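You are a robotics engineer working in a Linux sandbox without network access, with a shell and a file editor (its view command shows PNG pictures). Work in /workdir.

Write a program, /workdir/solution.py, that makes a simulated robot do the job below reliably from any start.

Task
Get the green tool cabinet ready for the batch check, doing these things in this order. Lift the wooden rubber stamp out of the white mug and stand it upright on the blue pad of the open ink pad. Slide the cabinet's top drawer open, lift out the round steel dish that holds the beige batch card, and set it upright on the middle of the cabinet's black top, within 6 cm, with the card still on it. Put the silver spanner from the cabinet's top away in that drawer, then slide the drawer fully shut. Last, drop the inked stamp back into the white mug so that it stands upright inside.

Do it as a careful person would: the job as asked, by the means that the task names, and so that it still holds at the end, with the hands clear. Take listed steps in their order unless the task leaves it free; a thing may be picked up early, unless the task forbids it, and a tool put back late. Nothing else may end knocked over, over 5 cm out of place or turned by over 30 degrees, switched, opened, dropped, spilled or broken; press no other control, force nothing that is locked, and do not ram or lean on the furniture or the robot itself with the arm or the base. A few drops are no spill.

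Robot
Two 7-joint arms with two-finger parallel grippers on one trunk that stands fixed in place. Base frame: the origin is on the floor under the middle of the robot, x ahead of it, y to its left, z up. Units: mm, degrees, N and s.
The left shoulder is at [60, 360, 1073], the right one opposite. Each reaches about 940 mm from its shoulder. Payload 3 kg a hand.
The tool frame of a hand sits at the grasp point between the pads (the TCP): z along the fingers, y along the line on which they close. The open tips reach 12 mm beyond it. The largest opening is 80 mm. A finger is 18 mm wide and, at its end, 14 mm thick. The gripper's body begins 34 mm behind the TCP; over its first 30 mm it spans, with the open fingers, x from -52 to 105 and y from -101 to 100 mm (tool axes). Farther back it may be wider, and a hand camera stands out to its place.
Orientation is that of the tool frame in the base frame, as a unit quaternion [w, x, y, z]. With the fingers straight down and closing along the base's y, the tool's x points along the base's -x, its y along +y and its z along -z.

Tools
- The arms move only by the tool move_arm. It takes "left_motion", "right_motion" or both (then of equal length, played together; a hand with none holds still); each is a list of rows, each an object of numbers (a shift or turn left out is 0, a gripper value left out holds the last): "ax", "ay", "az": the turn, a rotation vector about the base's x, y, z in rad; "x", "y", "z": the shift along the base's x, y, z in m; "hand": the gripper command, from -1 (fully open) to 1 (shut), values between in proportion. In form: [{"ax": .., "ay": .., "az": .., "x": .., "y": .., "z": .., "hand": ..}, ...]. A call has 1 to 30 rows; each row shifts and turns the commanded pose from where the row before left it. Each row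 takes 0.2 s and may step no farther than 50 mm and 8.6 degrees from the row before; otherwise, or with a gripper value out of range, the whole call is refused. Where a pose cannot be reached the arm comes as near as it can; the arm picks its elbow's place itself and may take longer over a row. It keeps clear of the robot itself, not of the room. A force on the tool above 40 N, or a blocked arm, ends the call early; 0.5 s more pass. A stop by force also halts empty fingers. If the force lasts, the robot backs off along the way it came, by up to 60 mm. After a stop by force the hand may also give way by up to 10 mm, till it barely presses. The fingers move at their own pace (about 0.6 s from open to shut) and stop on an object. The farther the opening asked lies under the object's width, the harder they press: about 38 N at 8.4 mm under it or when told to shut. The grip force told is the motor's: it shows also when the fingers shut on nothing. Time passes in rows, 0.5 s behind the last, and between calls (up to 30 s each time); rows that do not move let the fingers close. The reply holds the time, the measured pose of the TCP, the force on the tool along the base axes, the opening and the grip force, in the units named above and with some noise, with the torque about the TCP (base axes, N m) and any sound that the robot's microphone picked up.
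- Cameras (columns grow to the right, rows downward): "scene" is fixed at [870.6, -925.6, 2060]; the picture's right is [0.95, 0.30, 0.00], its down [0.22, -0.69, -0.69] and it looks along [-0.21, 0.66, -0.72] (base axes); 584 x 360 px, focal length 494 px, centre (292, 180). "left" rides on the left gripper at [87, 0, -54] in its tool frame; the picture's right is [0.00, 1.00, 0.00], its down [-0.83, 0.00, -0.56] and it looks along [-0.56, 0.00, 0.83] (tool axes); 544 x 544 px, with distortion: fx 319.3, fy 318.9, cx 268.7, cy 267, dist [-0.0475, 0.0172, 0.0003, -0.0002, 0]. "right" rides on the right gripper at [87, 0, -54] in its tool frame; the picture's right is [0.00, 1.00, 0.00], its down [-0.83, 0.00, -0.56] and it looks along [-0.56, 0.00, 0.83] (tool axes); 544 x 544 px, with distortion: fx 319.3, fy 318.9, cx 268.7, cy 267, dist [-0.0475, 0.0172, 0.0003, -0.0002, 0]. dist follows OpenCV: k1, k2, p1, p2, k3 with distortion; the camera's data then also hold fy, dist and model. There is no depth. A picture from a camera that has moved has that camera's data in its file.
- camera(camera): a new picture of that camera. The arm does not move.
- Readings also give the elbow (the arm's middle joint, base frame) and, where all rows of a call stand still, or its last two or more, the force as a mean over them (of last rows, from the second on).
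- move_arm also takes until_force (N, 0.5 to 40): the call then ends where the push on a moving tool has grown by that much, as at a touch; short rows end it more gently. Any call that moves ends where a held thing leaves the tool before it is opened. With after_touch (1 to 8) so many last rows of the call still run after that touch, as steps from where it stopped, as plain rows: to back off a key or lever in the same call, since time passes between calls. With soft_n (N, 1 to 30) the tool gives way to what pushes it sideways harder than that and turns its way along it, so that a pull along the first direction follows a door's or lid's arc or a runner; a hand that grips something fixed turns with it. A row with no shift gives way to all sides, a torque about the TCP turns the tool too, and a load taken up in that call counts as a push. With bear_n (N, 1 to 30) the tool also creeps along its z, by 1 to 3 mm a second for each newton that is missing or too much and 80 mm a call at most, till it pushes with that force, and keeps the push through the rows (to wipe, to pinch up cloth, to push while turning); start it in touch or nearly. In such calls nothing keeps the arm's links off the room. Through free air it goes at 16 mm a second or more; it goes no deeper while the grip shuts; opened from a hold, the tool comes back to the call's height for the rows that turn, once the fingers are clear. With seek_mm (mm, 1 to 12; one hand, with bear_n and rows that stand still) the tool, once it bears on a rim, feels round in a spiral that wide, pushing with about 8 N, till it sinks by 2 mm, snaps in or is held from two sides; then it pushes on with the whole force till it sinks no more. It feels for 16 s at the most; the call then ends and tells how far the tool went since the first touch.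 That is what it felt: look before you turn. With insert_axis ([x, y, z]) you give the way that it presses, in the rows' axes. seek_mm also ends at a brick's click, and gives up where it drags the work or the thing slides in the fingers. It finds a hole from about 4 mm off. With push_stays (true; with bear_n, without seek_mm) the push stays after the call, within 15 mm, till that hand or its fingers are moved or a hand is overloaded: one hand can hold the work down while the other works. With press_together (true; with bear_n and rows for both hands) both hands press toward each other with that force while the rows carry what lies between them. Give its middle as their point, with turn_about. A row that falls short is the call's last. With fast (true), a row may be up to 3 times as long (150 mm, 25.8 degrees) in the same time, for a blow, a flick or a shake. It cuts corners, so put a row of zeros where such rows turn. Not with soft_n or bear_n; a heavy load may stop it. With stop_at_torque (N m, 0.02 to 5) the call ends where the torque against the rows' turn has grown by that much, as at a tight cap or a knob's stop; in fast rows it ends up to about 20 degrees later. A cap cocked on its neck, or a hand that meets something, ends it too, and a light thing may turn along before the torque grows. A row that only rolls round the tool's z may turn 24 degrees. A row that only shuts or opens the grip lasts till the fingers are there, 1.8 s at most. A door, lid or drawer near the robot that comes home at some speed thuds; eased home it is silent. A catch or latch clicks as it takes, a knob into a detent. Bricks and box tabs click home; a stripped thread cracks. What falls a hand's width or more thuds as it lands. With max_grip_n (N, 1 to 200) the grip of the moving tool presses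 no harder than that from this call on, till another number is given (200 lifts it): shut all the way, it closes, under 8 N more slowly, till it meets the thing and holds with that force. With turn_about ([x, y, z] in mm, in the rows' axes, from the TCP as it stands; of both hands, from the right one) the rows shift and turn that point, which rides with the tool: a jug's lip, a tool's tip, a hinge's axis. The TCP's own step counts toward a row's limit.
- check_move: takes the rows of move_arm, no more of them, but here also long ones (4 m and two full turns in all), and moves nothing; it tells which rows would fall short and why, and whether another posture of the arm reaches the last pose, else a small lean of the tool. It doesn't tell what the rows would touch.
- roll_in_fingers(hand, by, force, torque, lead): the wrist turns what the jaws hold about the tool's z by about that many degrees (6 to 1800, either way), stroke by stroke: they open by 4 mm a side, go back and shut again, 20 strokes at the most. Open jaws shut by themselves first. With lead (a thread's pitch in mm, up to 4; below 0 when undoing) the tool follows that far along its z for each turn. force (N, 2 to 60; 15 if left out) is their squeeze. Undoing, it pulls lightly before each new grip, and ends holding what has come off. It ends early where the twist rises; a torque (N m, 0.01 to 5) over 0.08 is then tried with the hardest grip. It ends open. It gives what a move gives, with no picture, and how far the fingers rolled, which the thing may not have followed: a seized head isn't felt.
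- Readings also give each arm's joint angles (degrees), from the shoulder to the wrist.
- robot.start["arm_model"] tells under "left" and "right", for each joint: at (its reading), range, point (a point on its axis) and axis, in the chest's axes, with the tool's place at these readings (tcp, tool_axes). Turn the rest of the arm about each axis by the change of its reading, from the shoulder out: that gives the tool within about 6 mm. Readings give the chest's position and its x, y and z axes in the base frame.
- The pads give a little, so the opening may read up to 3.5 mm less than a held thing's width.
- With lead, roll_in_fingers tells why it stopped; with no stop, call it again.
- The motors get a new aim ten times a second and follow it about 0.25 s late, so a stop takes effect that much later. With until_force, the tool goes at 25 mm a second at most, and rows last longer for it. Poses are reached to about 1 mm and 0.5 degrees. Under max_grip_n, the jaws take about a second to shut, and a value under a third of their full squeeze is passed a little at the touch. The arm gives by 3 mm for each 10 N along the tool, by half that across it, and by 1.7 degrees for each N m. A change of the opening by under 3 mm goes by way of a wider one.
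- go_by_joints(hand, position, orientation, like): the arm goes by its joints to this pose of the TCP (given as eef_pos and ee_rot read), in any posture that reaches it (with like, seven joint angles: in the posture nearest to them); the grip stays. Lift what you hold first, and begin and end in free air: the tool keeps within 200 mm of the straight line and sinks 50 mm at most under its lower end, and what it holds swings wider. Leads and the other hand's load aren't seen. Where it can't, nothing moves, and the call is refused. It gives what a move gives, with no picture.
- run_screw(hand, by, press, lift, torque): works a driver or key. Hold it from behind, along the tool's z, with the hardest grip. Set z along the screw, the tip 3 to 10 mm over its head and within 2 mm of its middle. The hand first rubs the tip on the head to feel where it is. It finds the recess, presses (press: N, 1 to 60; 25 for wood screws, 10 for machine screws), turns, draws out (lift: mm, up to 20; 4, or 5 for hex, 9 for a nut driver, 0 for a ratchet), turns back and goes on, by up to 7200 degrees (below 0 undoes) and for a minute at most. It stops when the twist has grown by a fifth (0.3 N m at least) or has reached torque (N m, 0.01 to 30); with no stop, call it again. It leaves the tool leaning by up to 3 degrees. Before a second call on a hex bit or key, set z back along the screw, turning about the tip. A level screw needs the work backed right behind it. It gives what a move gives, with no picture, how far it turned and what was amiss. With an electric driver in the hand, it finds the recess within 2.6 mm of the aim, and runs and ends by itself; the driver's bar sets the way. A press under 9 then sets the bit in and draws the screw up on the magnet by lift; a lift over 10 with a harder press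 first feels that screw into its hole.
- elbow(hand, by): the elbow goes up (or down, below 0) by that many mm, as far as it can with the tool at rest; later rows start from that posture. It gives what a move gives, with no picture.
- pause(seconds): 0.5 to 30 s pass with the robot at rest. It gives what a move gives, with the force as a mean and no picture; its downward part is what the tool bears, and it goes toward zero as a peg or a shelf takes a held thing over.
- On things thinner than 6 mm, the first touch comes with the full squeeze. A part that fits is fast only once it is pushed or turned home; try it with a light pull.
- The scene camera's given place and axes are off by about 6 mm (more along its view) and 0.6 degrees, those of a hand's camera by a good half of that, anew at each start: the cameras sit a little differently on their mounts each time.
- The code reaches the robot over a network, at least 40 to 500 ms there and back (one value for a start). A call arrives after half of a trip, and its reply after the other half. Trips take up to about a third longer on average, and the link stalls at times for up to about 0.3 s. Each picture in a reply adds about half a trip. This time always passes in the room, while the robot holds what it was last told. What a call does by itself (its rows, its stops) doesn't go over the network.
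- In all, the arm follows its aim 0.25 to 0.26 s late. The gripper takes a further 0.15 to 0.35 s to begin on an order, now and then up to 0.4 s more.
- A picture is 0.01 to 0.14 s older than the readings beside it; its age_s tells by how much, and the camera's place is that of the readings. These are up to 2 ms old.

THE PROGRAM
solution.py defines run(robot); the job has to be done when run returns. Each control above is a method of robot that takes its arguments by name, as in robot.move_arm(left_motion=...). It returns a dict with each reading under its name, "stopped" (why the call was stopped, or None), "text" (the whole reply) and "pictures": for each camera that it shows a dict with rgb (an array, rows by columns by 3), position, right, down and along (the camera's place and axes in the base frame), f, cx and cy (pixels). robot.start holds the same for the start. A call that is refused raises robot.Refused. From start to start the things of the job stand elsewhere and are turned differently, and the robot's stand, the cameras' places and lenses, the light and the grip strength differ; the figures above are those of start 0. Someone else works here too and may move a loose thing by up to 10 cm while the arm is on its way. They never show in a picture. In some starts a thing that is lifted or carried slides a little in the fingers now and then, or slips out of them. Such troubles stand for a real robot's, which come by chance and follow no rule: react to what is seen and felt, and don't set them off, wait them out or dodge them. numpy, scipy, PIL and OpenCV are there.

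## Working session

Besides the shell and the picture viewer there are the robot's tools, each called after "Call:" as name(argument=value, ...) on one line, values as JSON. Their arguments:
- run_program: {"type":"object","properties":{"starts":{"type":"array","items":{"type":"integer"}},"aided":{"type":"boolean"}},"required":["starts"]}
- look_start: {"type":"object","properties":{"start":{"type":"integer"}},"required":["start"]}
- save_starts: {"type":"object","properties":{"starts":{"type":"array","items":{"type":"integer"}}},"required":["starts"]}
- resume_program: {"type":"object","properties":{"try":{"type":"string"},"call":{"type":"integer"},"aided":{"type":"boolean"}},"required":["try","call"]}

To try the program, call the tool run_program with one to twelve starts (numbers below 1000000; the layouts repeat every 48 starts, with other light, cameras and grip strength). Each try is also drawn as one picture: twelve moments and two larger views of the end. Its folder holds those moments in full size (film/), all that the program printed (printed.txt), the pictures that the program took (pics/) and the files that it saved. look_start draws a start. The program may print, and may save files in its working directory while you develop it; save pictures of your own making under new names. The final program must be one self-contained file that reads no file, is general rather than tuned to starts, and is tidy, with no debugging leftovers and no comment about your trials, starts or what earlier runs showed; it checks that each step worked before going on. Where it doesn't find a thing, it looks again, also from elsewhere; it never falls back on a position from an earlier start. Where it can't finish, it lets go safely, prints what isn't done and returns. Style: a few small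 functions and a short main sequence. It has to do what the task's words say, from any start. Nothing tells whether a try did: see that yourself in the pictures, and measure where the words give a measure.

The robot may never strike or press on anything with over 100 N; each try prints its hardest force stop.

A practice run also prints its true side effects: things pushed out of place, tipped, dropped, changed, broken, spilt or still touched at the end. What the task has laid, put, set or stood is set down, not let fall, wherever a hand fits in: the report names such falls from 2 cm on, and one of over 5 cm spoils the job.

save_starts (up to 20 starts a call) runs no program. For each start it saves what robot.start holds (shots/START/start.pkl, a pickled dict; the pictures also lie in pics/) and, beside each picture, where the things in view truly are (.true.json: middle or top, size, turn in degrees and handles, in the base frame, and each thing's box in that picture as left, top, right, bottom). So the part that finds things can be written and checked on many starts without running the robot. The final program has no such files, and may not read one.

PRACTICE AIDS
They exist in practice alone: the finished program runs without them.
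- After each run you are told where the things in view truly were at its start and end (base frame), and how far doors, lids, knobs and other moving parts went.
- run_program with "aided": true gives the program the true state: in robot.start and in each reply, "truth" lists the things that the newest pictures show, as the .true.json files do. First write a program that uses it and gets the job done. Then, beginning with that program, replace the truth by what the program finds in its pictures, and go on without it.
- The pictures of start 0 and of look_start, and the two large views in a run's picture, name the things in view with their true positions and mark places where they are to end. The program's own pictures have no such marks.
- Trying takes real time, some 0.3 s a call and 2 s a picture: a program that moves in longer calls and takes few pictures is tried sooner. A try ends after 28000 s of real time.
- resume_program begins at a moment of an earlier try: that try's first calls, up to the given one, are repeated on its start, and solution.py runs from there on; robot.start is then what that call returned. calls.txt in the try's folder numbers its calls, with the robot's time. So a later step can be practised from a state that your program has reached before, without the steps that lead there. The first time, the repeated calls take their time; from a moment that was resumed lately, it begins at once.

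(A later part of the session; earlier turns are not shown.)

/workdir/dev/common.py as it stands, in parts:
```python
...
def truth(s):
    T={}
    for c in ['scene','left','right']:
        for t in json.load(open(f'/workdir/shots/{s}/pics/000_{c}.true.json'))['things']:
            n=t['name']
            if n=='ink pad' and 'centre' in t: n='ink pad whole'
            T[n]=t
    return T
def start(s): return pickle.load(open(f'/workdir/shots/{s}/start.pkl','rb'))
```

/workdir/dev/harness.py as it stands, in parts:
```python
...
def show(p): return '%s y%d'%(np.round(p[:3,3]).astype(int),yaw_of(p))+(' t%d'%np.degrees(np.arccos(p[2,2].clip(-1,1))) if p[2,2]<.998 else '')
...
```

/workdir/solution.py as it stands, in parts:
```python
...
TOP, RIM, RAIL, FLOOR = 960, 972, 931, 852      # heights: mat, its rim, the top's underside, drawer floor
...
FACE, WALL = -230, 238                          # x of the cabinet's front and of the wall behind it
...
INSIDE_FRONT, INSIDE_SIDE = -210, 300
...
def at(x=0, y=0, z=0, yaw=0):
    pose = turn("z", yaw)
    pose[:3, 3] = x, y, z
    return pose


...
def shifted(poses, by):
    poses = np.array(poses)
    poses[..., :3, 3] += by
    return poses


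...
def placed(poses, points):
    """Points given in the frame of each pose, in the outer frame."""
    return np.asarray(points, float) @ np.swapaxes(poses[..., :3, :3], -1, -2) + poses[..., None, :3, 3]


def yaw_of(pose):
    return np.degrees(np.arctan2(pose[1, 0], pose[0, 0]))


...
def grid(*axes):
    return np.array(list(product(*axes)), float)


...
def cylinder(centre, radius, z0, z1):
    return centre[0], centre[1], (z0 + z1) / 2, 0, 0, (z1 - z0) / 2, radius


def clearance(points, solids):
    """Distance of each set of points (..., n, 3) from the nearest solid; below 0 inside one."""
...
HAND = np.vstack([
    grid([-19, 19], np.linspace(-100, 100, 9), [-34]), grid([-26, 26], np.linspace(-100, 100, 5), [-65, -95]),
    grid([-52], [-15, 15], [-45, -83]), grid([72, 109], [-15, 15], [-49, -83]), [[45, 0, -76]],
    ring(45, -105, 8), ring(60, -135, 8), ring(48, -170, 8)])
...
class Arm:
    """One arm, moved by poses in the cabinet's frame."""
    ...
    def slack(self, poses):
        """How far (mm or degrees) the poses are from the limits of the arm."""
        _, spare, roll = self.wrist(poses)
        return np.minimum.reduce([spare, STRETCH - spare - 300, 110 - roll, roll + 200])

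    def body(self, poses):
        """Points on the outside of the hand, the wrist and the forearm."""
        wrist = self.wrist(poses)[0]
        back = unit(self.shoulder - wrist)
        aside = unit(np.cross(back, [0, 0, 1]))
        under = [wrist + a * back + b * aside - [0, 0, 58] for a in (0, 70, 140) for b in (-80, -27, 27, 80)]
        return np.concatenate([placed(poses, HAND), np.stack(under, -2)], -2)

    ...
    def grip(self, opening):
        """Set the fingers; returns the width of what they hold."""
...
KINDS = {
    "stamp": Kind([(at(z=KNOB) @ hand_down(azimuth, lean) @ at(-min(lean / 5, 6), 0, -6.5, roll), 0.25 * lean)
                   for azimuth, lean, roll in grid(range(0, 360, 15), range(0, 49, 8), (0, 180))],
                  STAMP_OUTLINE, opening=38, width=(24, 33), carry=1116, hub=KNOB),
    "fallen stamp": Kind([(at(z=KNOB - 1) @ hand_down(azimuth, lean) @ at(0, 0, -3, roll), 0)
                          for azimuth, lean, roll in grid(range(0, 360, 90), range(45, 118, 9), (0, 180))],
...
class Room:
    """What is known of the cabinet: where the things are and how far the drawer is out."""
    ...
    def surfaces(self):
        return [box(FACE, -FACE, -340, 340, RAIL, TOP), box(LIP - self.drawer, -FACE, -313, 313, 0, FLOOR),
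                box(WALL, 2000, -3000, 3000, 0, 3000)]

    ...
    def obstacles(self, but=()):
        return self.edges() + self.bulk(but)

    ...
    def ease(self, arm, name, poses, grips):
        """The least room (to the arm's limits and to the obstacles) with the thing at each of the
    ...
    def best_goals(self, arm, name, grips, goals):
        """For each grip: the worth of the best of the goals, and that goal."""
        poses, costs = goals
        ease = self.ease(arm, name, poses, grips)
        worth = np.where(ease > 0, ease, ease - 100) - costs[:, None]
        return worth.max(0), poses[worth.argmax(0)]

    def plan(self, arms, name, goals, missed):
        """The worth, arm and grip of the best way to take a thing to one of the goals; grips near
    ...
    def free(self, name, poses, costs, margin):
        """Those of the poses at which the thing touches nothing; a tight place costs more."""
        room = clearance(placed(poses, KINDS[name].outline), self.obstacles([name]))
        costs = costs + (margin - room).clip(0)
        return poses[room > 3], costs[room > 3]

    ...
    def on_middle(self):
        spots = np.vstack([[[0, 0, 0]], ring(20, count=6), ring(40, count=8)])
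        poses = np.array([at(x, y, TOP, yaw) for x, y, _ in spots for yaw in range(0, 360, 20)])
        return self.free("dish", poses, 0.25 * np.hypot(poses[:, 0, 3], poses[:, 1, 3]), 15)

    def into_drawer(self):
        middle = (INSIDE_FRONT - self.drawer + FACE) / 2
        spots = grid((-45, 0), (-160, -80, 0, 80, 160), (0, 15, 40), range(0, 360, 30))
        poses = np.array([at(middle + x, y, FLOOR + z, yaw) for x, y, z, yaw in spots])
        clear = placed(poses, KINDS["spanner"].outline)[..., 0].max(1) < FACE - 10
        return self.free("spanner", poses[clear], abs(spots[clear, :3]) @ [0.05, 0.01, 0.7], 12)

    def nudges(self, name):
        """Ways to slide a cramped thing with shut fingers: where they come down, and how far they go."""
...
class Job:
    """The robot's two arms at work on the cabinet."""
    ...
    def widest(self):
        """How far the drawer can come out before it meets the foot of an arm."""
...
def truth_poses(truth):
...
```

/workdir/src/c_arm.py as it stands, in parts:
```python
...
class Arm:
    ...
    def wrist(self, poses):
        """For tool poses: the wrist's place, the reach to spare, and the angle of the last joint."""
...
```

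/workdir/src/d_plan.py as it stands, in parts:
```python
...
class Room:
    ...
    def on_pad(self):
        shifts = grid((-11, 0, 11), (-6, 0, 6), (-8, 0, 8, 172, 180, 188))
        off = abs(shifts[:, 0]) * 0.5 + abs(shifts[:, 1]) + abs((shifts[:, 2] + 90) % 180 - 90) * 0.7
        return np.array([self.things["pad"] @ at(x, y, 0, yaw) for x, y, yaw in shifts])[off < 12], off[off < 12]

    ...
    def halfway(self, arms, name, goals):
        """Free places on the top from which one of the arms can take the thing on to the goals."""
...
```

```bash
cd /workdir && sed -n 1,150p runs/014_start24/log.txt | cut -c1-190
```

```text
#1 3.0 R go_b 0  [-660.3 -305.4 1349.9] F [-2  0  0] w 80.0 q [-26  -9   0  87   0 102   0]
#2 5.6 L go_b 0  [-266.1   65.6 1370.3] F [2 0 1] w 80.1 q [ 54  16 -14  53  -6 108  68]
#3 camera left
cabinet [756.4 116.8] 44.74 rough [750.3 116.8]
#4 7.2 L go_b 0  [-267.1   71.5 1370.2] F [0 0 0] w 80.1 q [ 53  16 -14  54  -6 107  66]
#5 camera left
   see mug! 0.40 [ -68 -236  960] y0 err [-0.9 -1.3  0. ]
   see pad! 0.83 [109 201 974] y-6 err [-0.6 -1.3  0. ]
   see spanner! 0.94 [-125  120  960] y15 err [ 1.9 -0.9  0. ]
   see stamp! 0.79 [ -69 -235  964] y87 err [-2.5  0.2  0. ]
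plan stamp -139.5 right True
plan relay stamp 10.3 right
#6 16.7 L go_b 0  [  78.   501.5 1349.7] F [0 0 0] w 80.1 q [-24 -17   1  96   0 102   2]
#7 18.9 R move 1  [-664.1 -298.6 1349.6] F [0 0 1] w 38.3 q [-26  -9   0  87   0 102   0]
#8 21.1 R go_b 0  [-103.  -196.5 1220. ] F [0 0 0] w 38.3 q [ 16  33   8  60 -21  59  32]
#9 22.3 R move 2  [-104.9 -196.7 1140.4] F [1 0 0] w 38.3 q [ 16  32   7  74 -23  47  36]
#10 camera right
   see mug 0.54 [ -67 -234  960] y-1 err [-0.1  0.3  0. ]
   see stamp! 1.11 [ -66 -236  964] y92 err [-0.2 -0.8  0. ]
#11 25.7 R move 7  [ -66.6 -236.9 1059.1] F [0 0 1] w 38.3 q [ 14  47   8  61 -21  43  28]
#12 27.9 R move 6 4 [ -63.9 -237.  1041.1] F [1 0 0] w 38.3 q [ 14  48   7  61 -21  42  28] stopped in row 6 (right hand): touch
#13 29.0 R move 1  [ -63.9 -237.1 1041.8] F [0 0 1] w 38.3 q [ 14  48   7  61 -21  42  28]
#14 30.5 R move 3  [ -64.1 -236.6 1101.6] F [0 0 0] w 38.3 q [ 15  47   8  55 -20  49  26]
#15 32.0 R move 3  [ -83.7 -228.4 1221.2] F [ 0 -1  0] w 38.3 q [ 16  45   9  40 -17  65  22]
#16 34.3 R go_b 0  [-350.6 -197.8 1370. ] F [0 1 0] w 38.3 q [ 16   6 -11  69   8  93 -31]
#17 camera right
   see mug 0.60 [ -67 -235  960] y0 err [-0.7 -0.2  0. ]
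   see pad 0.87 [105 201 974] y-6 err [-4.7 -1.2  0. ]
   see spanner 1.09 [-128  121  960] y15 err [-0.4  0.  -0. ]
   see stamp! 0.84 [ -67 -236  964] y93 err [-0.3 -0.3  0. ]
plan stamp -139.5 right True
plan relay stamp 10.3 right
#18 40.4 R move 1  [-350.4 -197.8 1369.8] F [ 0  0 -1] w 38.3 q [ 16   6 -11  69   8  94 -31]
#19 44.3 R go_b 0  [-104.4 -201.5 1219.6] F [ 0 -1  0] w 38.3 q [  11   33   15   62  -21   57 -154]
#20 45.5 R move 2  [-105.2 -200.8 1139.2] F [1 0 1] w 38.3 q [  10   32   14   75  -23   45 -151]
#21 camera right
   see mug 0.53 [ -67 -235  960] y0 err [-0.4 -0.4  0. ]
   see stamp! 0.85 [ -67 -236  964] y179 err [-0.8 -0.2  0. ]
plan stamp -139.5 right True
plan relay stamp 10.3 right
#22 51.3 R move 1  [-105.1 -200.8 1138.9] F [0 0 1] w 38.3 q [  10   32   14   75  -23   45 -151]
#23 52.5 R move 2  [-103.8 -201.5 1220.3] F [0 0 0] w 38.3 q [  11   33   15   61  -22   57 -154]
#24 54.0 R go_b 0  [-102.9 -199.  1219.7] F [ 0 -1  0] w 38.3 q [  20   33    2   61  -14   57 -154]
#25 55.2 R move 2  [-102.4 -200.4 1139.8] F [-1  0  0] w 38.3 q [  20   32    1   73  -16   46 -150]
#26 camera right
   see mug 0.53 [ -66 -235  960] y0 err [-0.1 -0.4  0. ]
   see stamp! 0.88 [ -67 -235  964] y179 err [-0.6 -0.   0. ]
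#27 58.4 R move 7  [ -65.8 -236.2 1058.5] F [0 0 1] w 38.3 q [  18   47    2   61  -17   43 -151]
#28 60.5 R move 6 4 [ -65.1 -236.8 1035.3] F [1 0 2] w 37.8 q [  18   48    2   62  -17   41 -150]
#29 62.1 R move 1  [ -65.5 -236.6 1034.9] F [0 0 0] w 29.9 q [  18   48    1   62  -17   41 -150]
#30 64.3 R move 7  [ -65.6 -236.1 1124.9] F [ 1  0 -1] w 29.9 q [  18   47    3   51  -16   53 -153]
#31 camera right
   held stamp! 0.90 [ -67 -233 1054] y177 err [-0.8  2.   0.5]
#32 69.0 R move 18  [-117.1  115.6 1124.4] F [-1  0 -1] w 0.0 q [ 56  34  -9  65 -27  86 -81] heard: thud stopped in row 15 (right hand): the held thing left the tool; the commanded pose is 
      off [  32.8 -122.7   -0.1] lean 33
#33 70.4 R move 1  [-116.8  116.  1124.8] F [-1  1  0] w 38.0 q [ 56  34  -9  65 -27  86 -81]
#34 71.5 R move 1  [-116.8  116.  1124.9] F [-1  0  0] w 38.0 q [ 56  34  -9  65 -27  86 -81]
#35 72.9 R move 3  [-116.8  116.7 1219.7] F [ 1  0 -1] w 38.0 q [ 56  41  -9  40 -27 102 -89]
#36 76.4 R go_b 0  [-663.6 -299.  1350.1] F [ 0 -1 -1] w 38.0 q [-24  -9  -1  87   0 102   0]
#37 79.8 L go_b 0  [-347.9  115.4 1369.9] F [0 0 0] w 80.1 q [ 48   8   3  64  -9 109  94]
#38 camera left
   see mug 0.57 [ -67 -237  960] y-1 err [-0.2 -0.8  0. ]
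   see pad 0.87 [109 200 974] y-5 err [-1.3 -2.6  0. ]
   see spanner 0.96 [-126  119  960] y15 err [ 1.5 -1.8  0. ]
   see stamp! 0.87 [-80  -2 960] y-33 err [ 0.3 -0.7  0. ]
plan stamp 30.8 left True
#39 83.8 L move 1  [-347.4  115.3 1369.9] F [0 0 0] w 38.4 q [ 48   8   3  64  -9 109  93]
#40 86.1 L go_b 0  [ -80.1   -1.7 1220.4] F [1 0 0] w 38.4 q [ 25  38   1  40  -1 102  37]
#41 87.5 L move 2  [ -81.5   -1.9 1138.1] F [0 0 0] w 38.4 q [24 30  1 66 -1 84 37]
#42 camera left
   see stamp! 1.03 [-81  -1 960] y-32 err [0.1 0.  0. ]
#43 90.4 L move 5  [ -80.4   -2.4 1053.5] F [0 0 0] w 38.4 q [26 30 -2 78  1 72 37]
#44 92.5 L move 6 4 [ -80.1   -0.  1028.5] F [0 0 0] w 38.4 q [26 31 -2 81  1 68 37]
#45 93.9 L move 1  [ -80.     0.  1028.6] F [0 0 2] w 29.9 q [26 31 -2 81  1 68 37]
#46 96.2 L move 7  [ -81.4   -0.7 1121.8] F [-1  0  0] w 0.0 q [26 29 -1 70  1 81 37]
#47 97.6 L move 1  [ -81.4   -0.6 1122. ] F [-1  0  0] w 37.9 q [26 29 -1 70  1 81 37]
#48 98.6 L move 1  [ -81.4   -0.6 1122. ] F [0 1 0] w 37.9 q [26 29 -1 70  1 81 37]
#49 100.1 L move 3  [ -80.6   -1.1 1218.6] F [0 0 0] w 37.9 q [ 26  37  -1  43   1 100  37]
#50 101.9 L go_b 0  [-311.6   67.9 1370.4] F [0 0 0] w 37.9 q [ 53  17  -7  51  -7 109  71]
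#51 camera left
   see mug 0.53 [ -67 -237  960] y-2 err [ 0.1 -1.4  0. ]
   see pad 0.91 [110 201 974] y-6 err [-0.4 -1.5  0. ]
   see spanner 1.02 [-125  120  960] y15 err [ 2.  -1.2  0. ]
   see stamp! 0.93 [-89 -27 960] y18 err [-1.3 -1.7  0. ]
plan stamp 30.8 left True
#52 105.2 L move 1  [-311.6   67.9 1370.4] F [ 0  0 -1] w 37.9 q [ 53  17  -7  51  -7 109  71]
#53 110.0 L go_b 0  [ -95.8   -8.  1220. ] F [0 0 0] w 37.9 q [ 26  38   2  40  -1 102 -90]
#54 111.3 L move 2  [ -87.8  -26.6 1137.3] F [0 0 0] w 37.9 q [ 25  36   2  56  -1  88 -90]
#55 camera left
   see spanner 0.65 [-126  121  960] y14 err [1.7 0.6 0. ]
   see stamp! 1.03 [-86 -25 960] y16 err [1.2 0.4 0. ]
#56 114.3 L move 5  [ -87.6  -24.2 1051.8] F [0 0 0] w 37.9 q [ 24  35   3  72  -2  74 -92]
#57 116.3 L move 6 4 [ -85.6  -25.2 1028.8] F [0 0 0] w 37.9 q [ 24  36   3  74  -2  71 -92]
#58 117.8 L move 1  [ -85.6  -25.2 1029.1] F [-1  0  0] w 29.9 q [ 24  35   3  74  -2  71 -92]
#59 120.0 L move 7  [ -85.5  -25.8 1123.6] F [0 0 0] w 0.0 q [ 24  36   4  59  -2  85 -92]
#60 121.4 L move 1  [ -85.6  -25.4 1124. ] F [ 0  0 -2] w 38.0 q [ 24  36   4  59  -2  85 -92]
#61 122.5 L move 1  [ -85.6  -25.4 1124. ] F [0 0 0] w 38.0 q [ 24  36   4  59  -2  85 -92]
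#62 123.9 L move 3  [ -93.1   -6.8 1219.4] F [ 0 -1  0] w 38.0 q [ 24  38   4  41  -3 101 -92]
#63 128.7 L go_b 0  [-319.5   68.9 1370.1] F [0 0 0] w 38.0 q [ 54  15  -7  54  -8 107  67]
#64 camera left
   see mug 0.51 [ -67 -237  960] y0 err [-0.3 -1.1  0. ]
   see pad 0.93 [109 201 974] y-7 err [-1.  -1.1  0. ]
   see spanner 1.03 [-126  120  960] y15 err [ 1.2 -1.   0. ]
   see stamp! 0.87 [-87 -41 976] y13 t89 err [-3.4 -0.8  0. ] true [-83 -40 976] y12 t90 tilt 89
plan stamp 6.3 left False
plan relay stamp 30.8 left
#65 135.7 L move 1  [-319.3   69.  1370.1] F [-1  0  0] w 41.9 q [ 54  15  -7  54  -8 107  67]
#66 138.5 L go_b 0  [ -87.   -52.3 1219.8] F [0 0 1] w 41.9 q [28 40 -2 41  2 89 -5]
#67 140.0 L move 3  [ -76.3  -80.7 1134.1] F [ 0 -1  0] w 41.9 q [28 43 -2 48  2 79 -5]
#68 camera left
   see stamp! 1.02 [-83 -39 976] y12 t89 err [0.4 1.  0. ] true [-83 -40 976] y12 t90 tilt 89
#69 143.3 L move 7  [ -70.3  -96.6 1003.4] F [0 1 0] w 41.9 q [27 47 -1 61  2 62 -7]
#70 145.3 L move 6 4 [-69.9 -99.1 980.7] F [0 0 0] w 41.9 q [27 49 -1 61  2 61 -7]
#71 146.8 L move 1  [-70.  -99.2 981.2] F [0 0 1] w 30.1 q [27 49 -1 61  2 61 -7]
#72 149.4 L move 9  [ -72.4  -95.7 1118.7] F [ 0  0 -1] w 29.8 q [27 51  0 37  2 82 -7]
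#73 camera left
   held stamp! 0.95 [ -86  -34 1114] y13 t90 err [0.9 2.6 0.3] true [ -87  -37 1114] y13 t90 tilt 89
#74 153.2 L move 10  [-149.3  176.2 1122. ] F [0 0 0] w 29.8 q [ 24 -13   1 129   6  54 -25]
#75 camera left
   held stamp! 0.95 [-151  238 1111] y1 t85 err [-0.8  2.2  2.4] true [-150  236 1109] y0 t81 tilt 83
#76 155.6 L move 3  [-150.6  176.  1093.2] F [0 0 0] w 29.8 q [ 24 -10   1 128   6  55 -26]
#77 161.5 L move 22 3 [-150.9  177.   980.9] F [0 0 2] w 29.8 q [ 24  -1   1 137   6  38 -27] stopped in row 22 (left hand): touch
early -2.0154897286709996
#78 162.9 L move 1  [-151.   177.1  980.9] F [1 1 0] w 42.0 q [ 24  -1   1 137   6  38 -27]
#79 164.8 L move 5  [-150.8  177.  1097.5] F [ 0  1 -1] w 42.0 q [ 23 -10   2 128   5  56 -26]
#80 165.8 L move 1  [-148.2  191.7 1134.9] F [ 0 -1  0] w 42.0 q [ 22 -14   1 126   5  61 -26]
#81 camera left
   see spanner 0.88 [-127  120  960] y15 err [ 0.7 -1.   0. ]
   see stamp! 1.03 [-150  240  976] y0 t89 err [1.3 1.4 0. ] true [-151  238  976] y0 t90 tilt 89
plan stamp 30.8 right False
#82 168.5 L move 2  [-148.4  190.  1219.9] F [ 0 -1  0] w 42.0 q [ 22 -15   1 115   5  73 -25]
#83 171.0 L go_b 0  [  78.3  501.1 1350.2] F [ 1 -1  0] w 42.0 q [-23 -17   0  96   0 101   2]
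#84 172.5 R move 1  [-664.3 -298.9 1349.9] F [0 0 0] w 41.7 q [-24  -9  -1  87   0 102   0]
#85 175.8 R go_b 0  [-151.1  148.7 1219.7] F [0 0 0] w 41.7 q [ 29  27  15  61  10  93 -91]
#86 177.0 R move 2  [-149.7  148.9 1133.9] F [1 0 1] w 41.7 q [ 28  24  15  78  11  79 -94]
#87 camera right
   see spanner 1.00 [-127  121  960] y15 err [0.2 0.1 0. ]
   see stamp! 1.01 [-152  236  976] y0 t89 err [-0.5 -1.7  0. ] true [-151  238  976] y0 t90 tilt 89
#88 180.7 R move 8  [-151.   174.7 1005.4] F [0 0 0] w 41.7 q [ 29  28  16  92  11  62 -96]
#89 182.7 R move 6 4 [-152.6  174.9  979.1] F [1 0 0] w 41.7 q [ 31  29  14  94  12  59 -98]
#90 184.6 R move 1  [-152.7  174.9  979.1] F [ 0  0 -1] w 29.9 q [ 31  29  14  94  12  59 -98]
#91 187.3 R move 9  [-152.7  175.6 1118.5] F [1 1 0] w 29.9 q [ 30  23  16  82  11  76 -93]
#92 camera right
   held stamp! 0.42 [-152  240 1109] y-1 t83 err [-2.3  1.5 -0.4] true [-149  239 1109] y-3 t84 tilt 84
#93 191.6 R move 12  [-150.8  241.9 1114.2] F [0 0 0] w 29.9 q [ 72  41  -4  67 -62 105 -65]
#94 camera right
   held stamp! 0.74 [-149  235 1051] y0 t5 err [ 1.  -0.3  1.2] true [-150  236 1050] y0 t3 tilt 5
   see mug 0.47 [ -65 -237  960] y-6 err [ 2.3 -1.2  0. ]
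   see spanner 0.69 [-126  120  960] y15 err [ 1. -1.  0.]
#95 194.1 R move 2  [-149.9  240.4 1115.2] F [1 0 0] w 29.9 q [ 70  41  -2  65 -59 105 -68]
```

```bash
cd /workdir && grep -n "see spanner" runs/014_start0/log.txt | cut -c1-120; grep -A22 "^plan dish" runs/014_start4/log.txt | cut -c1-170; cat dev/offl.py
```

```text
9:   see spanner! 0.81 [-160 -140  960] y-106 err [-3.4  1.2 -0. ]
31:   see spanner 0.71 [-159 -146  960] y-107 err [-1.8 -4.8 -0. ] WRONG true [-157 -142  960] y-106 tilt 1
39:   see spanner 0.69 [-159 -147  960] y-107 err [-1.6 -5.3 -0. ] WRONG true [-157 -142  960] y-106 tilt 1
122:   see spanner 0.96 [-159 -141  960] y-106 err [-2.4  0.1 -0. ]
131:   see spanner! 0.90 [-159 -142  960] y-106 err [-1.9 -0.8 -0. ]
146:   see spanner! 0.75 [-404    1  852] y90 err [ 0.3  1.8 -0. ]
plan dish 30.8 left True
#53 107.5 R go_b 0  [-322.1 -563.5 1349.8] F [0 1 1] w 49.7 q [-25  -9   0  87   0 102   0]
#54 108.6 L move 1  [-321.   562.6 1350.1] F [ 0 -1  0] w 24.1 q [-25  -9   0  87   0 102   0]
#55 112.7 L go_b 0  [-482.2   48.4 1220.6] F [0 0 0] w 24.1 q [  59  -20   -3  116  -13   94 -140]
#56 113.9 L move 3  [-483.2   48.3 1113.9] F [ 0 -1  0] w 24.1 q [  58  -19   -4  131  -14   78 -138]
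#57 camera left
   see dish! 0.83 [-454  124  852] y88 err [ 4.  -0.1  0. ]
#58 117.1 L move 11  [-468.8   75.7  903.8] F [ 2 -1  0] w 24.1 q [  54   -3   -6  149  -20   45 -132]
#59 118.9 L move 6 4 [-467.2   73.9  880.9] F [0 0 3] w 23.9 q [  54    1   -6  149  -20   41 -131]
#60 120.0 L move 1  [-467.1   75.5  882.4] F [-2  6 10] w 3.2 q [  54    1   -6  148  -21   42 -131]
#61 123.2 L move 13  [-467.8   74.8 1097.9] F [ 0  0 -4] w 2.9 q [  57  -21   -6  135  -15   75 -139]
#62 camera left
#63 130.1 L move 30  [ -56.9   19.3 1098.1] F [ 0  0 -1] w 2.9 q [ 40  43 -29  58  34  76  26]
#64 131.9 L move 6  [ -41.2   29.  1097.7] F [-1  1 -2] w 2.9 q [ 47  42 -37  65  31  66  66]
#65 camera left
#66 133.3 L move 2  [ -41.1   29.  1097.8] F [ 0  0 -3] w 2.9 q [ 47  42 -37  65  31  66  66]
#67 138.4 L move 22 3 [-41.3  28.9 997.9] F [ 0 -1 -2] w 2.6 q [ 50  46 -36  74  35  54  63] stopped in row 20 (left hand): touch
early 10.334943615372872
#68 139.8 L move 1  [-41.3  28.9 998. ] F [0 0 0] w 23.6 q [ 50  46 -36  74  35  54  63]
#69 141.4 L move 5  [ -41.8   29.8 1099.9] F [ 1  0 -1] w 23.6 q [ 48  42 -38  65  30  66  67]
#70 142.9 L move 1  [ -63.4   45.5 1112. ] F [-1  0  0] w 23.6 q [ 51  35 -39  74  29  63  66]
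#71 camera left
   see dish! 0.81 [  1   0 960] y-21 err [ 0.7 -0.9 -0. ]
import sys; sys.path.insert(0,'/workdir'); sys.path.insert(0,'/workdir/dev')
import numpy as np, common
import solution as S
S.log=lambda *a:None
class R: pass
def job(s):
    r=R(); r.start=common.start(s); T=common.truth(s); r.start['truth']=list(T.values()); return S.Job(r)
if __name__=='__main__':
  for s in range(48):
    j=job(s); room=j.room; T=room.things
    if len(T)<4: print(s,'missing',list(T)); continue
    w=j.widest(); mug=T['mug'][:3,3]
    d=min(np.hypot(*(mug-a.shoulder)[:2]) for a in j.arms)
    T['stamp']=T['pad'].copy(); T['dish']=S.at(z=960); room.drawer=w
    p=room.plan(j.arms,'spanner',room.into_drawer())
    lean=np.degrees(np.arccos(-p[2][2,2])) if p[1] else -1
    print(s,'widest %d mug %d'%(w,d),'spanner',T['spanner'][:2,3].round(),round(S.yaw_of(T['spanner'])),'worth %.0f'%p[0],p[1] and p[1].name,'lean %.0f'%lean, p[1] and round(p[2][0,3]))
```

```bash
cd /workdir && cat dev/common.py && cat > dev/offl.py <<'E'
import sys; sys.path.insert(0,'/workdir'); sys.path.insert(0,'/workdir/dev')
import numpy as np, common
import solution as S
S.log=lambda *a:None
class R: pass
def job(s):
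    r=R(); r.start=common.start(s); T=common.truth(s)
    top=T['tool cabinet top']; C=S.at(*top['top'][:2],0,top['yaw']+90)
    j=S.Job.__new__(S.Job); j.robot=r; j.room=S.Room(); j.arms=[S.Arm(r,n,C) for n in ('left','right')]
    j.room.things={n:np.linalg.inv(C)@p for n,(p,_) in S.truth_poses(T.values()).items()}
    return j
if __name__=='__main__':
  for s in range(48):
    j=job(s); room=j.room; T=room.things
    if len(T)<4: print(s,'missing',list(T)); continue
    w=j.widest(); mug=T['mug'][:3,3]
    d=min(np.hypot(*(mug-a.shoulder)[:2]) for a in j.arms)
    take=max(room.ease(a,'stamp',T['stamp'][None],S.KINDS['stamp'].grips).max() for a in j.arms)
    T['stamp']=T['pad'].copy(); put=max(room.ease(a,'stamp',T['stamp'][None],S.KINDS['stamp'].grips).max() for a in j.arms)
    mid=room.on_middle()[1]
    T['dish']=S.at(z=960); room.drawer=w
    p=room.plan(j.arms,'spanner',room.into_drawer(),[])
    lean=np.degrees(np.arccos(-p[2][2,2])) if p[1] else -1
    print(s,'widest %d mug %d take %.0f pad %.0f mid %.0f'%(w,d,take,put,mid.min()),'spanner',T['spanner'][:2,3].round(),round(S.yaw_of(T['spanner'])),'worth %.0f'%p[0],p[1] and p[1].name,'lean %.0f'%lean, p[1] and round(p[2][0,3]))
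E
timeout 550 python3 dev/offl.py
```

```text
import json,pickle,numpy as np
def truth(s):
    T={}
    for c in ['scene','left','right']:
        for t in json.load(open(f'/workdir/shots/{s}/pics/000_{c}.true.json'))['things']:
            n=t['name']
            if n=='ink pad' and 'centre' in t: n='ink pad whole'
            T[n]=t
    return T
def start(s): return pickle.load(open(f'/workdir/shots/{s}/start.pkl','rb'))
0 widest 365 mug 872 take 8 pad 22 mid 0 spanner [-160. -141.] -107 worth 16 left lean 12 -48
1 widest 365 mug 731 take 22 pad 14 mid 0 spanner [-95. 141.] -11 worth 31 left lean 0 0
2 widest 365 mug 718 take 22 pad 22 mid 0 spanner [-157.   13.] 127 worth 31 left lean 0 0
3 widest 365 mug 749 take 22 pad 22 mid 0 spanner [-95. -45.] 83 worth 23 right lean 0 -36
4 widest 365 mug 662 take 22 pad 22 mid 0 spanner [-131.  -97.] -6 worth 12 left lean 12 -48
5 widest 365 mug 742 take 22 pad 22 mid 0 spanner [-162. -120.] -101 worth 26 left lean 0 -24
6 widest 365 mug 747 take 22 pad 22 mid 0 spanner [-176.  -27.] -110 worth 31 left lean 0 0
7 widest 365 mug 841 take 12 pad 22 mid 0 spanner [-170.  114.] 78 worth 31 left lean 0 0
8 widest 365 mug 694 take 22 pad 22 mid 0 spanner [-193.  -39.] 87 worth 7 left lean 0 0
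9 widest 365 mug 807 take 16 pad 22 mid 0 spanner [-180.  -60.] 70 worth 31 left lean 0 0
10 widest 223 mug 659 take 22 pad 22 mid 0 spanner [-184.  -14.] 89 worth 18 left lean 0 -24
11 widest 365 mug 710 take 22 pad -1 mid 0 spanner [-109.  158.] -84 worth 31 left lean 0 0
12 widest 365 mug 765 take 22 pad 22 mid 0 spanner [-195.  -42.] -82 worth 7 left lean 0 48
13 widest 365 mug 807 take 16 pad 22 mid 0 spanner [-128.   -4.] -63 worth 22 left lean 0 -36
14 widest 365 mug 708 take 22 pad 22 mid 0 spanner [-183.   -8.] 99 worth 29 left lean 0 0
15 widest 365 mug 745 take 22 pad 22 mid 0 spanner [-171.  -50.] -110 worth 31 left lean 0 0
16 widest 365 mug 730 take 22 pad 22 mid 0 spanner [-139.  219.] -154 worth 31 left lean 0 0
17 widest 365 mug 672 take 22 pad 22 mid 0 spanner [-181.   -9.] -109 worth 31 left lean 0 0
18 widest 365 mug 704 take 22 pad 22 mid 0 spanner [-201.  -30.] 90 worth -inf None lean -1 None
19 widest 365 mug 731 take 22 pad 22 mid 0 spanner [-23. 100.] -4 worth 15 left lean 0 -12
20 widest 365 mug 893 take 8 pad 22 mid 0 spanner [-143.  201.] 76 worth 31 left lean 0 0
21 widest 365 mug 692 take 22 pad 17 mid 0 spanner [-132.   86.] -85 worth 31 left lean 0 0
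22 widest 365 mug 760 take 22 pad 22 mid 0 spanner [-125.   40.] 108 worth 26 left lean 0 24
23 widest 174 mug 610 take 22 pad 22 mid 0 spanner [-141.  152.] 101 worth -25 left lean 0 0
24 widest 365 mug 855 take 12 pad 22 mid 0 spanner [-127.  119.] 15 worth 31 left lean 0 0
25 widest 365 mug 662 take 22 pad 22 mid 0 spanner [-202.  -70.] -83 worth -inf None lean -1 None
26 widest 365 mug 656 take 22 pad 22 mid 0 spanner [-166.  -35.] 124 worth 28 left lean 0 12
27 widest 365 mug 700 take 22 pad 22 mid 0 spanner [-150.  -83.] -85 worth 15 right lean 0 -24
28 widest 365 mug 702 take 22 pad 22 mid 0 spanner [-147.    7.] -117 worth 25 left lean 0 24
29 widest 174 mug 626 take 22 pad 22 mid 0 spanner [-171.  -81.] 70 worth -32 left lean 0 12
30 widest 223 mug 636 take 22 pad 22 mid 0 spanner [-171.   10.] -91 worth 18 left lean 0 24
31 widest 365 mug 711 take 22 pad 22 mid 0 spanner [  0. 120.] -166 worth 10 left lean 0 36
32 widest 365 mug 674 take 22 pad 22 mid 0 spanner [-174.   26.] 82 worth 31 left lean 0 0
33 widest 365 mug 643 take 22 pad 22 mid 0 spanner [-151.  147.] -79 worth 31 left lean 0 0
34 widest 365 mug 702 take 22 pad 22 mid 0 spanner [-187.  -69.] -104 worth 26 left lean 0 -24
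35 widest 365 mug 702 take 22 pad 22 mid 0 spanner [-176.  -40.] -63 worth 31 left lean 0 0
36 widest 365 mug 752 take 22 pad 22 mid 0 spanner [-174.  -19.] 96 worth 31 right lean 0 0
37 widest 365 mug 658 take 22 pad 22 mid 0 spanner [-104.  -99.] -177 worth -15 right lean 25 48
38 widest 365 mug 706 take 22 pad 22 mid 0 spanner [-191.   42.] -100 worth 20 left lean 0 -48
39 widest 365 mug 747 take 22 pad 22 mid 0 spanner [-115.   23.] -73 worth 21 right lean 0 -48
40 widest 365 mug 912 take 3 pad 22 mid 0 spanner [-132.  187.] -24 worth 31 right lean 0 0
41 widest 174 mug 660 take 22 pad 22 mid 0 spanner [-133.  -28.] 83 worth -27 left lean 0 0
42 widest 365 mug 696 take 22 pad 13 mid 0 spanner [-106.   32.] 102 worth 21 left lean 0 48
43 widest 365 mug 641 take 22 pad 22 mid 0 spanner [-165.    0.] 81 worth 24 left lean 0 -36
44 widest 365 mug 768 take 22 pad 22 mid 0 spanner [-160.  -48.] -77 worth 23 left lean 0 0
45 widest 365 mug 698 take 22 pad 22 mid 0 spanner [-144.   56.] 50 worth 24 left lean 0 -36
46 widest 365 mug 709 take 22 pad 22 mid 0 spanner [-105.  115.] 16 worth 27 left lean 0 -12
47 widest 224 mug 677 take 22 pad 22 mid 0 spanner [-152.  -71.] -47 worth 13 left lean 25 -36
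```

```bash
cd /workdir && cat > /tmp/t11.py <<'E'
import sys; sys.path.insert(0,'/workdir/dev')
from offl import *
for s in (11,1,42,37,29,41):
    j=job(s); room=j.room; T=room.things
    print(s,{n:S.show(p) for n,p in T.items()},[a.shoulder.round() for a in j.arms])
    if s in (11,1,42):
      for a in j.arms:
        poses,c=room.on_pad(); e=room.ease(a,'stamp',poses,S.KINDS['stamp'].grips); i,k=np.unravel_index((e-c[:,None]).argmax(),e.shape)
        t=poses[i]@S.KINDS['stamp'].grips[k]
        print(a.name,np.hypot(*(T['pad'][:3,3]-a.shoulder)[:2]).round(),e[i,k],c[i],S.show(t),a.wrist(t)[1:])
      print(room.plan(j.arms,'stamp',room.on_pad(),[])[:2], room.plan(j.arms,'stamp',room.halfway(j.arms,'stamp',room.on_pad()),[])[:2])
E
python3 /tmp/t11.py; python3 dev/m.py /tmp/m.png 3 584 shots/11/pics/000_scene.png shots/37/pics/000_scene.png shots/41/pics/000_scene.png; cat dev/m.py
```

```text
11 {'stamp': '[ -68 -140  964] y0', 'pad': '[159 257 974] y168', 'spanner': '[-109  158  960] y-84', 'mug': '[ -68 -140  960] y0'} [array([-758.,  410., 1073.]), array([-758., -310., 1073.])]
left 930.0 10.37781951127306 5.5 [ 147  259 1045] y168 t131 (np.float64(12.313439360129564), np.float64(-3.957559179175803))
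right 1078.0 -140.4639451578638 5.5 [ 148  259 1045] y-147 t131 (np.float64(-138.87249380455762), np.float64(-1.3303743026333166))
(np.float64(-6.897678285245388), <solution.Arm object at 0x7f01c7823a10>) (np.float64(1.853383413527672), <solution.Arm object at 0x7f01e1668a50>)
1 {'stamp': '[ -28 -200  964] y0', 'pad': '[ 98 138 974] y-76', 'spanner': '[-95 141 960] y-10', 'mug': '[ -28 -200  960] y0'} [array([-758.,  460., 1073.]), array([-758., -260., 1073.])]
left 915.0 20.5000934697174 5.5 [  95  149 1045] y163 t131 (np.float64(22.471628487686985), np.float64(6.250815825991765))
right 944.0 -14.979673580540293 0.0 [  97  138 1045] y-151 t131 (np.float64(-13.103588175914865), np.float64(-6.273113124948225))
(np.float64(-149.2878153278985), <solution.Arm object at 0x7f01c7324e90>) (np.float64(14.00011216366088), <solution.Arm object at 0x7f01c7324e90>)
42 {'stamp': '[ -68 -164  964] y0', 'pad': '[121 201 974] y119', 'spanner': '[-106   32  960] y102', 'mug': '[ -68 -164  960] y0'} [array([-758.,  460., 1073.]), array([-758., -260., 1073.])]
left 916.0 20.67951507361522 5.5 [ 115  211 1045] y165 t131 (np.float64(22.639256859208558), np.float64(1.4553133197665602))
right 993.0 -63.15098087589604 0.0 [ 120  201 1045] y-150 t131 (np.float64(-61.39857602344591), np.float64(-3.587954968168134))
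(np.float64(-207.09338408232526), <solution.Arm object at 0x7f01e1767bf0>) (np.float64(14.215418088338264), <solution.Arm object at 0x7f01e1767bf0>)
37 {'stamp': '[ -99 -200  964] y0', 'pad': '[ 20 279 974] y175', 'spanner': '[-104  -99  960] y-177', 'mug': '[-100 -200  960] y0'} [array([-758.,  510., 1073.]), array([-758., -210., 1073.])]
29 {'stamp': '[ -68 -170  964] y0', 'pad': '[153 139 974] y28', 'spanner': '[-171  -81  960] y70', 'mug': '[ -69 -170  960] y0'} [array([-521.,  262., 1073.]), array([-1030.,  -247.,  1073.])]
41 {'stamp': '[-103 -201  964] y0', 'pad': '[ 95 135 974] y23', 'spanner': '[-133  -28  960] y82', 'mug': '[-104 -200  960] y0'} [array([-521.,  312., 1073.]), array([-1030.,  -197.,  1073.])]
import sys,cv2,numpy as np
# m.py out cols size files...
out,cols,size=sys.argv[1],int(sys.argv[2]),int(sys.argv[3]); ims=[]
for f in sys.argv[4:]:
    im=cv2.imread(f); k=size/max(im.shape[:2]); im=cv2.resize(im,None,fx=k,fy=k,interpolation=cv2.INTER_AREA if k<1 else cv2.INTER_CUBIC)
    c=np.zeros((size,size,3),np.uint8); c[:im.shape[0],:im.shape[1]]=im[:size,:size]
    cv2.putText(c,f.split('/')[-1][:-4],(4,16),0,0.5,(0,255,255),1); ims.append(c)
while len(ims)%cols: ims.append(np.zeros_like(ims[0]))
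cv2.imwrite(out,np.vstack([np.hstack(ims[i:i+cols]) for i in range(0,len(ims),cols)]))
```

```bash
cd /workdir && cat > /tmp/t29.py <<'E'
import sys; sys.path.insert(0,'/workdir/dev')
from offl import *
from solution import *
j=job(29); room=j.room; T=room.things; T['stamp']=T['pad'].copy(); room.drawer=174; T['dish']=at(-221,-68,852,0)
print(room.plan(j.arms,'dish',room.on_middle(),[])[:2])
solids=room.obstacles(['dish'])+room.surfaces()
for starts,by in room.nudges('dish'):
    starts=np.array(starts); tools=np.array([shifted(starts, t * by) for t in (0, 0.5, 1)])
    for arm,other in (j.arms,j.arms[::-1]):
        print(arm.name,by,'\n slack',arm.slack(tools).min(0),'\n hand',clearance(placed(tools,HAND),solids)[[0,2]],'\n body',clearance(arm.body(tools),solids).min(0),'\n other',clearance(arm.body(tools),[cylinder(other.shoulder, 170, 0, 1500)]).min(0),'\n tcp',clearance(starts[:, None, :3, 3], solids))
for u in (-250,-270,-290,-305,-320):
    T['dish']=at(u,-68,852,0); p=room.plan(j.arms,'dish',room.on_middle(),[]); print(u,p[0],p[1] and (p[1].name, show(T['dish']@p[2])))
E
python3 /tmp/t29.py
```

```text
(-inf, None)
left [-81.   0.   0.] 
 slack [ -6.9  -6.9 -30.5 -30.5 -45.3 -45.3 -50.4 -50.4] 
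 hand [[ -5.   -5.   -9.9 -10.1  -2.9   3.5  -9.3   4.7]
 [  3.   -3.  -15.4  -9.9 -17.1 -15.5 -18.4 -16.6]] 
 body [ -5.   -5.  -24.9 -10.1 -25.6 -15.5 -19.2 -16.6] 
 other [441.6 445.7 415.8 415.8 387.7 387.7 366.3 366.3] 
 tcp [30.  30.  32.  32.  33.  33.  33.1 33.1]
right [-81.   0.   0.] 
 slack [ 7.3  7.3 56.7 34.3 90.7 37.1 83.6 43.1] 
 hand [[ -5.   -5.   -9.9 -10.1  -2.9   3.5  -9.3   4.7]
 [  3.   -3.  -15.4  -9.9 -17.1 -15.5 -18.4 -16.6]] 
 body [ -5.   -5.  -24.9 -10.1 -25.6 -15.5 -19.2 -16.6] 
 other [112.3 112.3  99.3  99.3  89.3  89.3  82.6  82.6] 
 tcp [30.  30.  32.  32.  33.  33.  33.1 33.1]
-250 -inf None
-270 0.9753967285156255 ('left', '[-270 -120  882] y-9 t146')
-290 7.529931640625001 ('left', '[-303 -118  881] y169 t158')
-305 16.918458557128908 ('left', '[-318 -118  881] y169 t158')
-320 18.910097885131837 ('left', '[-320 -120  881] y-175 t158')
```

```bash
cd /workdir && cat > /tmp/t29.py <<'E'
import sys,time; sys.path.insert(0,'/workdir/dev')
from offl import *
from solution import *
def into(self,xs,ys,zs,step):
        middle = (INSIDE_FRONT - self.drawer + FACE) / 2
        spots = grid(xs, ys, zs, range(0, 360, step))
        poses = np.array([at(middle + x, y, FLOOR + z, yaw) for x, y, z, yaw in spots])
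        clear = placed(poses, KINDS["spanner"].outline)[..., 0].max(1) < FACE - 6
        return self.free("spanner", poses[clear], abs(spots[clear, :3]) @ [0.05, 0.01, 0.7], 12)
for s in (29,41,10,47):
  j=job(s); room=j.room; T=room.things; T['stamp']=T['pad'].copy(); room.drawer=j.widest(); T['dish']=at(0,0,960,0)
  for args in [((-45,0),(-160,-80,0,80,160),(0,15,40),30),((-50,-25,0),(-150,0,150),(0,18,34,44),15),(range(-60,21,10),(-150,-75,0,75,150),(0,10,18,26,34,44),10)]:
    t=time.time(); g=into(room,*args); w,a,grip=room.plan(j.arms,'spanner',g,[])
    p=room.best_goals(a,'spanner',grip[None],g)[1][0]
    print(s,len(g[0]),round(w,1),a.name,'grip',show(grip),'goal',show(p),'ease',room.ease(a,'spanner',p[None],grip[None]),'%.1fs'%(time.time()-t))
E
python3 /tmp/t29.py
```

```text
29 120 -32.1 left grip [12  0 12] y0 t180 goal [-352 -160  892] y89 ease [[7.]] 0.1s
29 264 -29.8 left grip [24  0 12] y0 t180 goal [-332 -150  886] y105 ease [[4.]] 0.2s
29 2580 -26.7 left grip [12  0 12] y0 t180 goal [-347 -150  896] y89 ease [[14.]] 2.1s
41 120 -26.7 left grip [ 0  0 12] y0 t180 goal [-352  -80  892] y89 ease [[7.]] 0.1s
41 264 -27.2 left grip [ 0  0 12] y0 t180 goal [-332 -150  886] y89 ease [[2.1]] 0.4s
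41 2580 -21.3 left grip [ 0  0 12] y0 t180 goal [-347  -75  896] y89 ease [[14.]] 5.8s
10 210 18.5 left grip [-24   0  12] y0 t180 goal [-332  -80  852] y180 ease [[16.8]] 0.3s
10 528 17.7 left grip [ 0  0 12] y0 t180 goal [-332 -150  852] y45 ease [[12.7]] 0.8s
10 5700 18.5 left grip [-24   0  12] y0 t180 goal [-332  -75  852] y180 ease [[16.8]] 12.6s
47 210 12.6 left grip [-36   0  15] y-180 t155 goal [-332  -80  852] y0 ease [[22.]] 0.4s
47 528 17.2 left grip [ 0  0 12] y180 t180 goal [-332 -150  852] y135 ease [[13.1]] 1.2s
47 5700 13.2 left grip [ 0  0 12] y180 t180 goal [-322 -150  852] y29 ease [[10.3]] 14.4s
```

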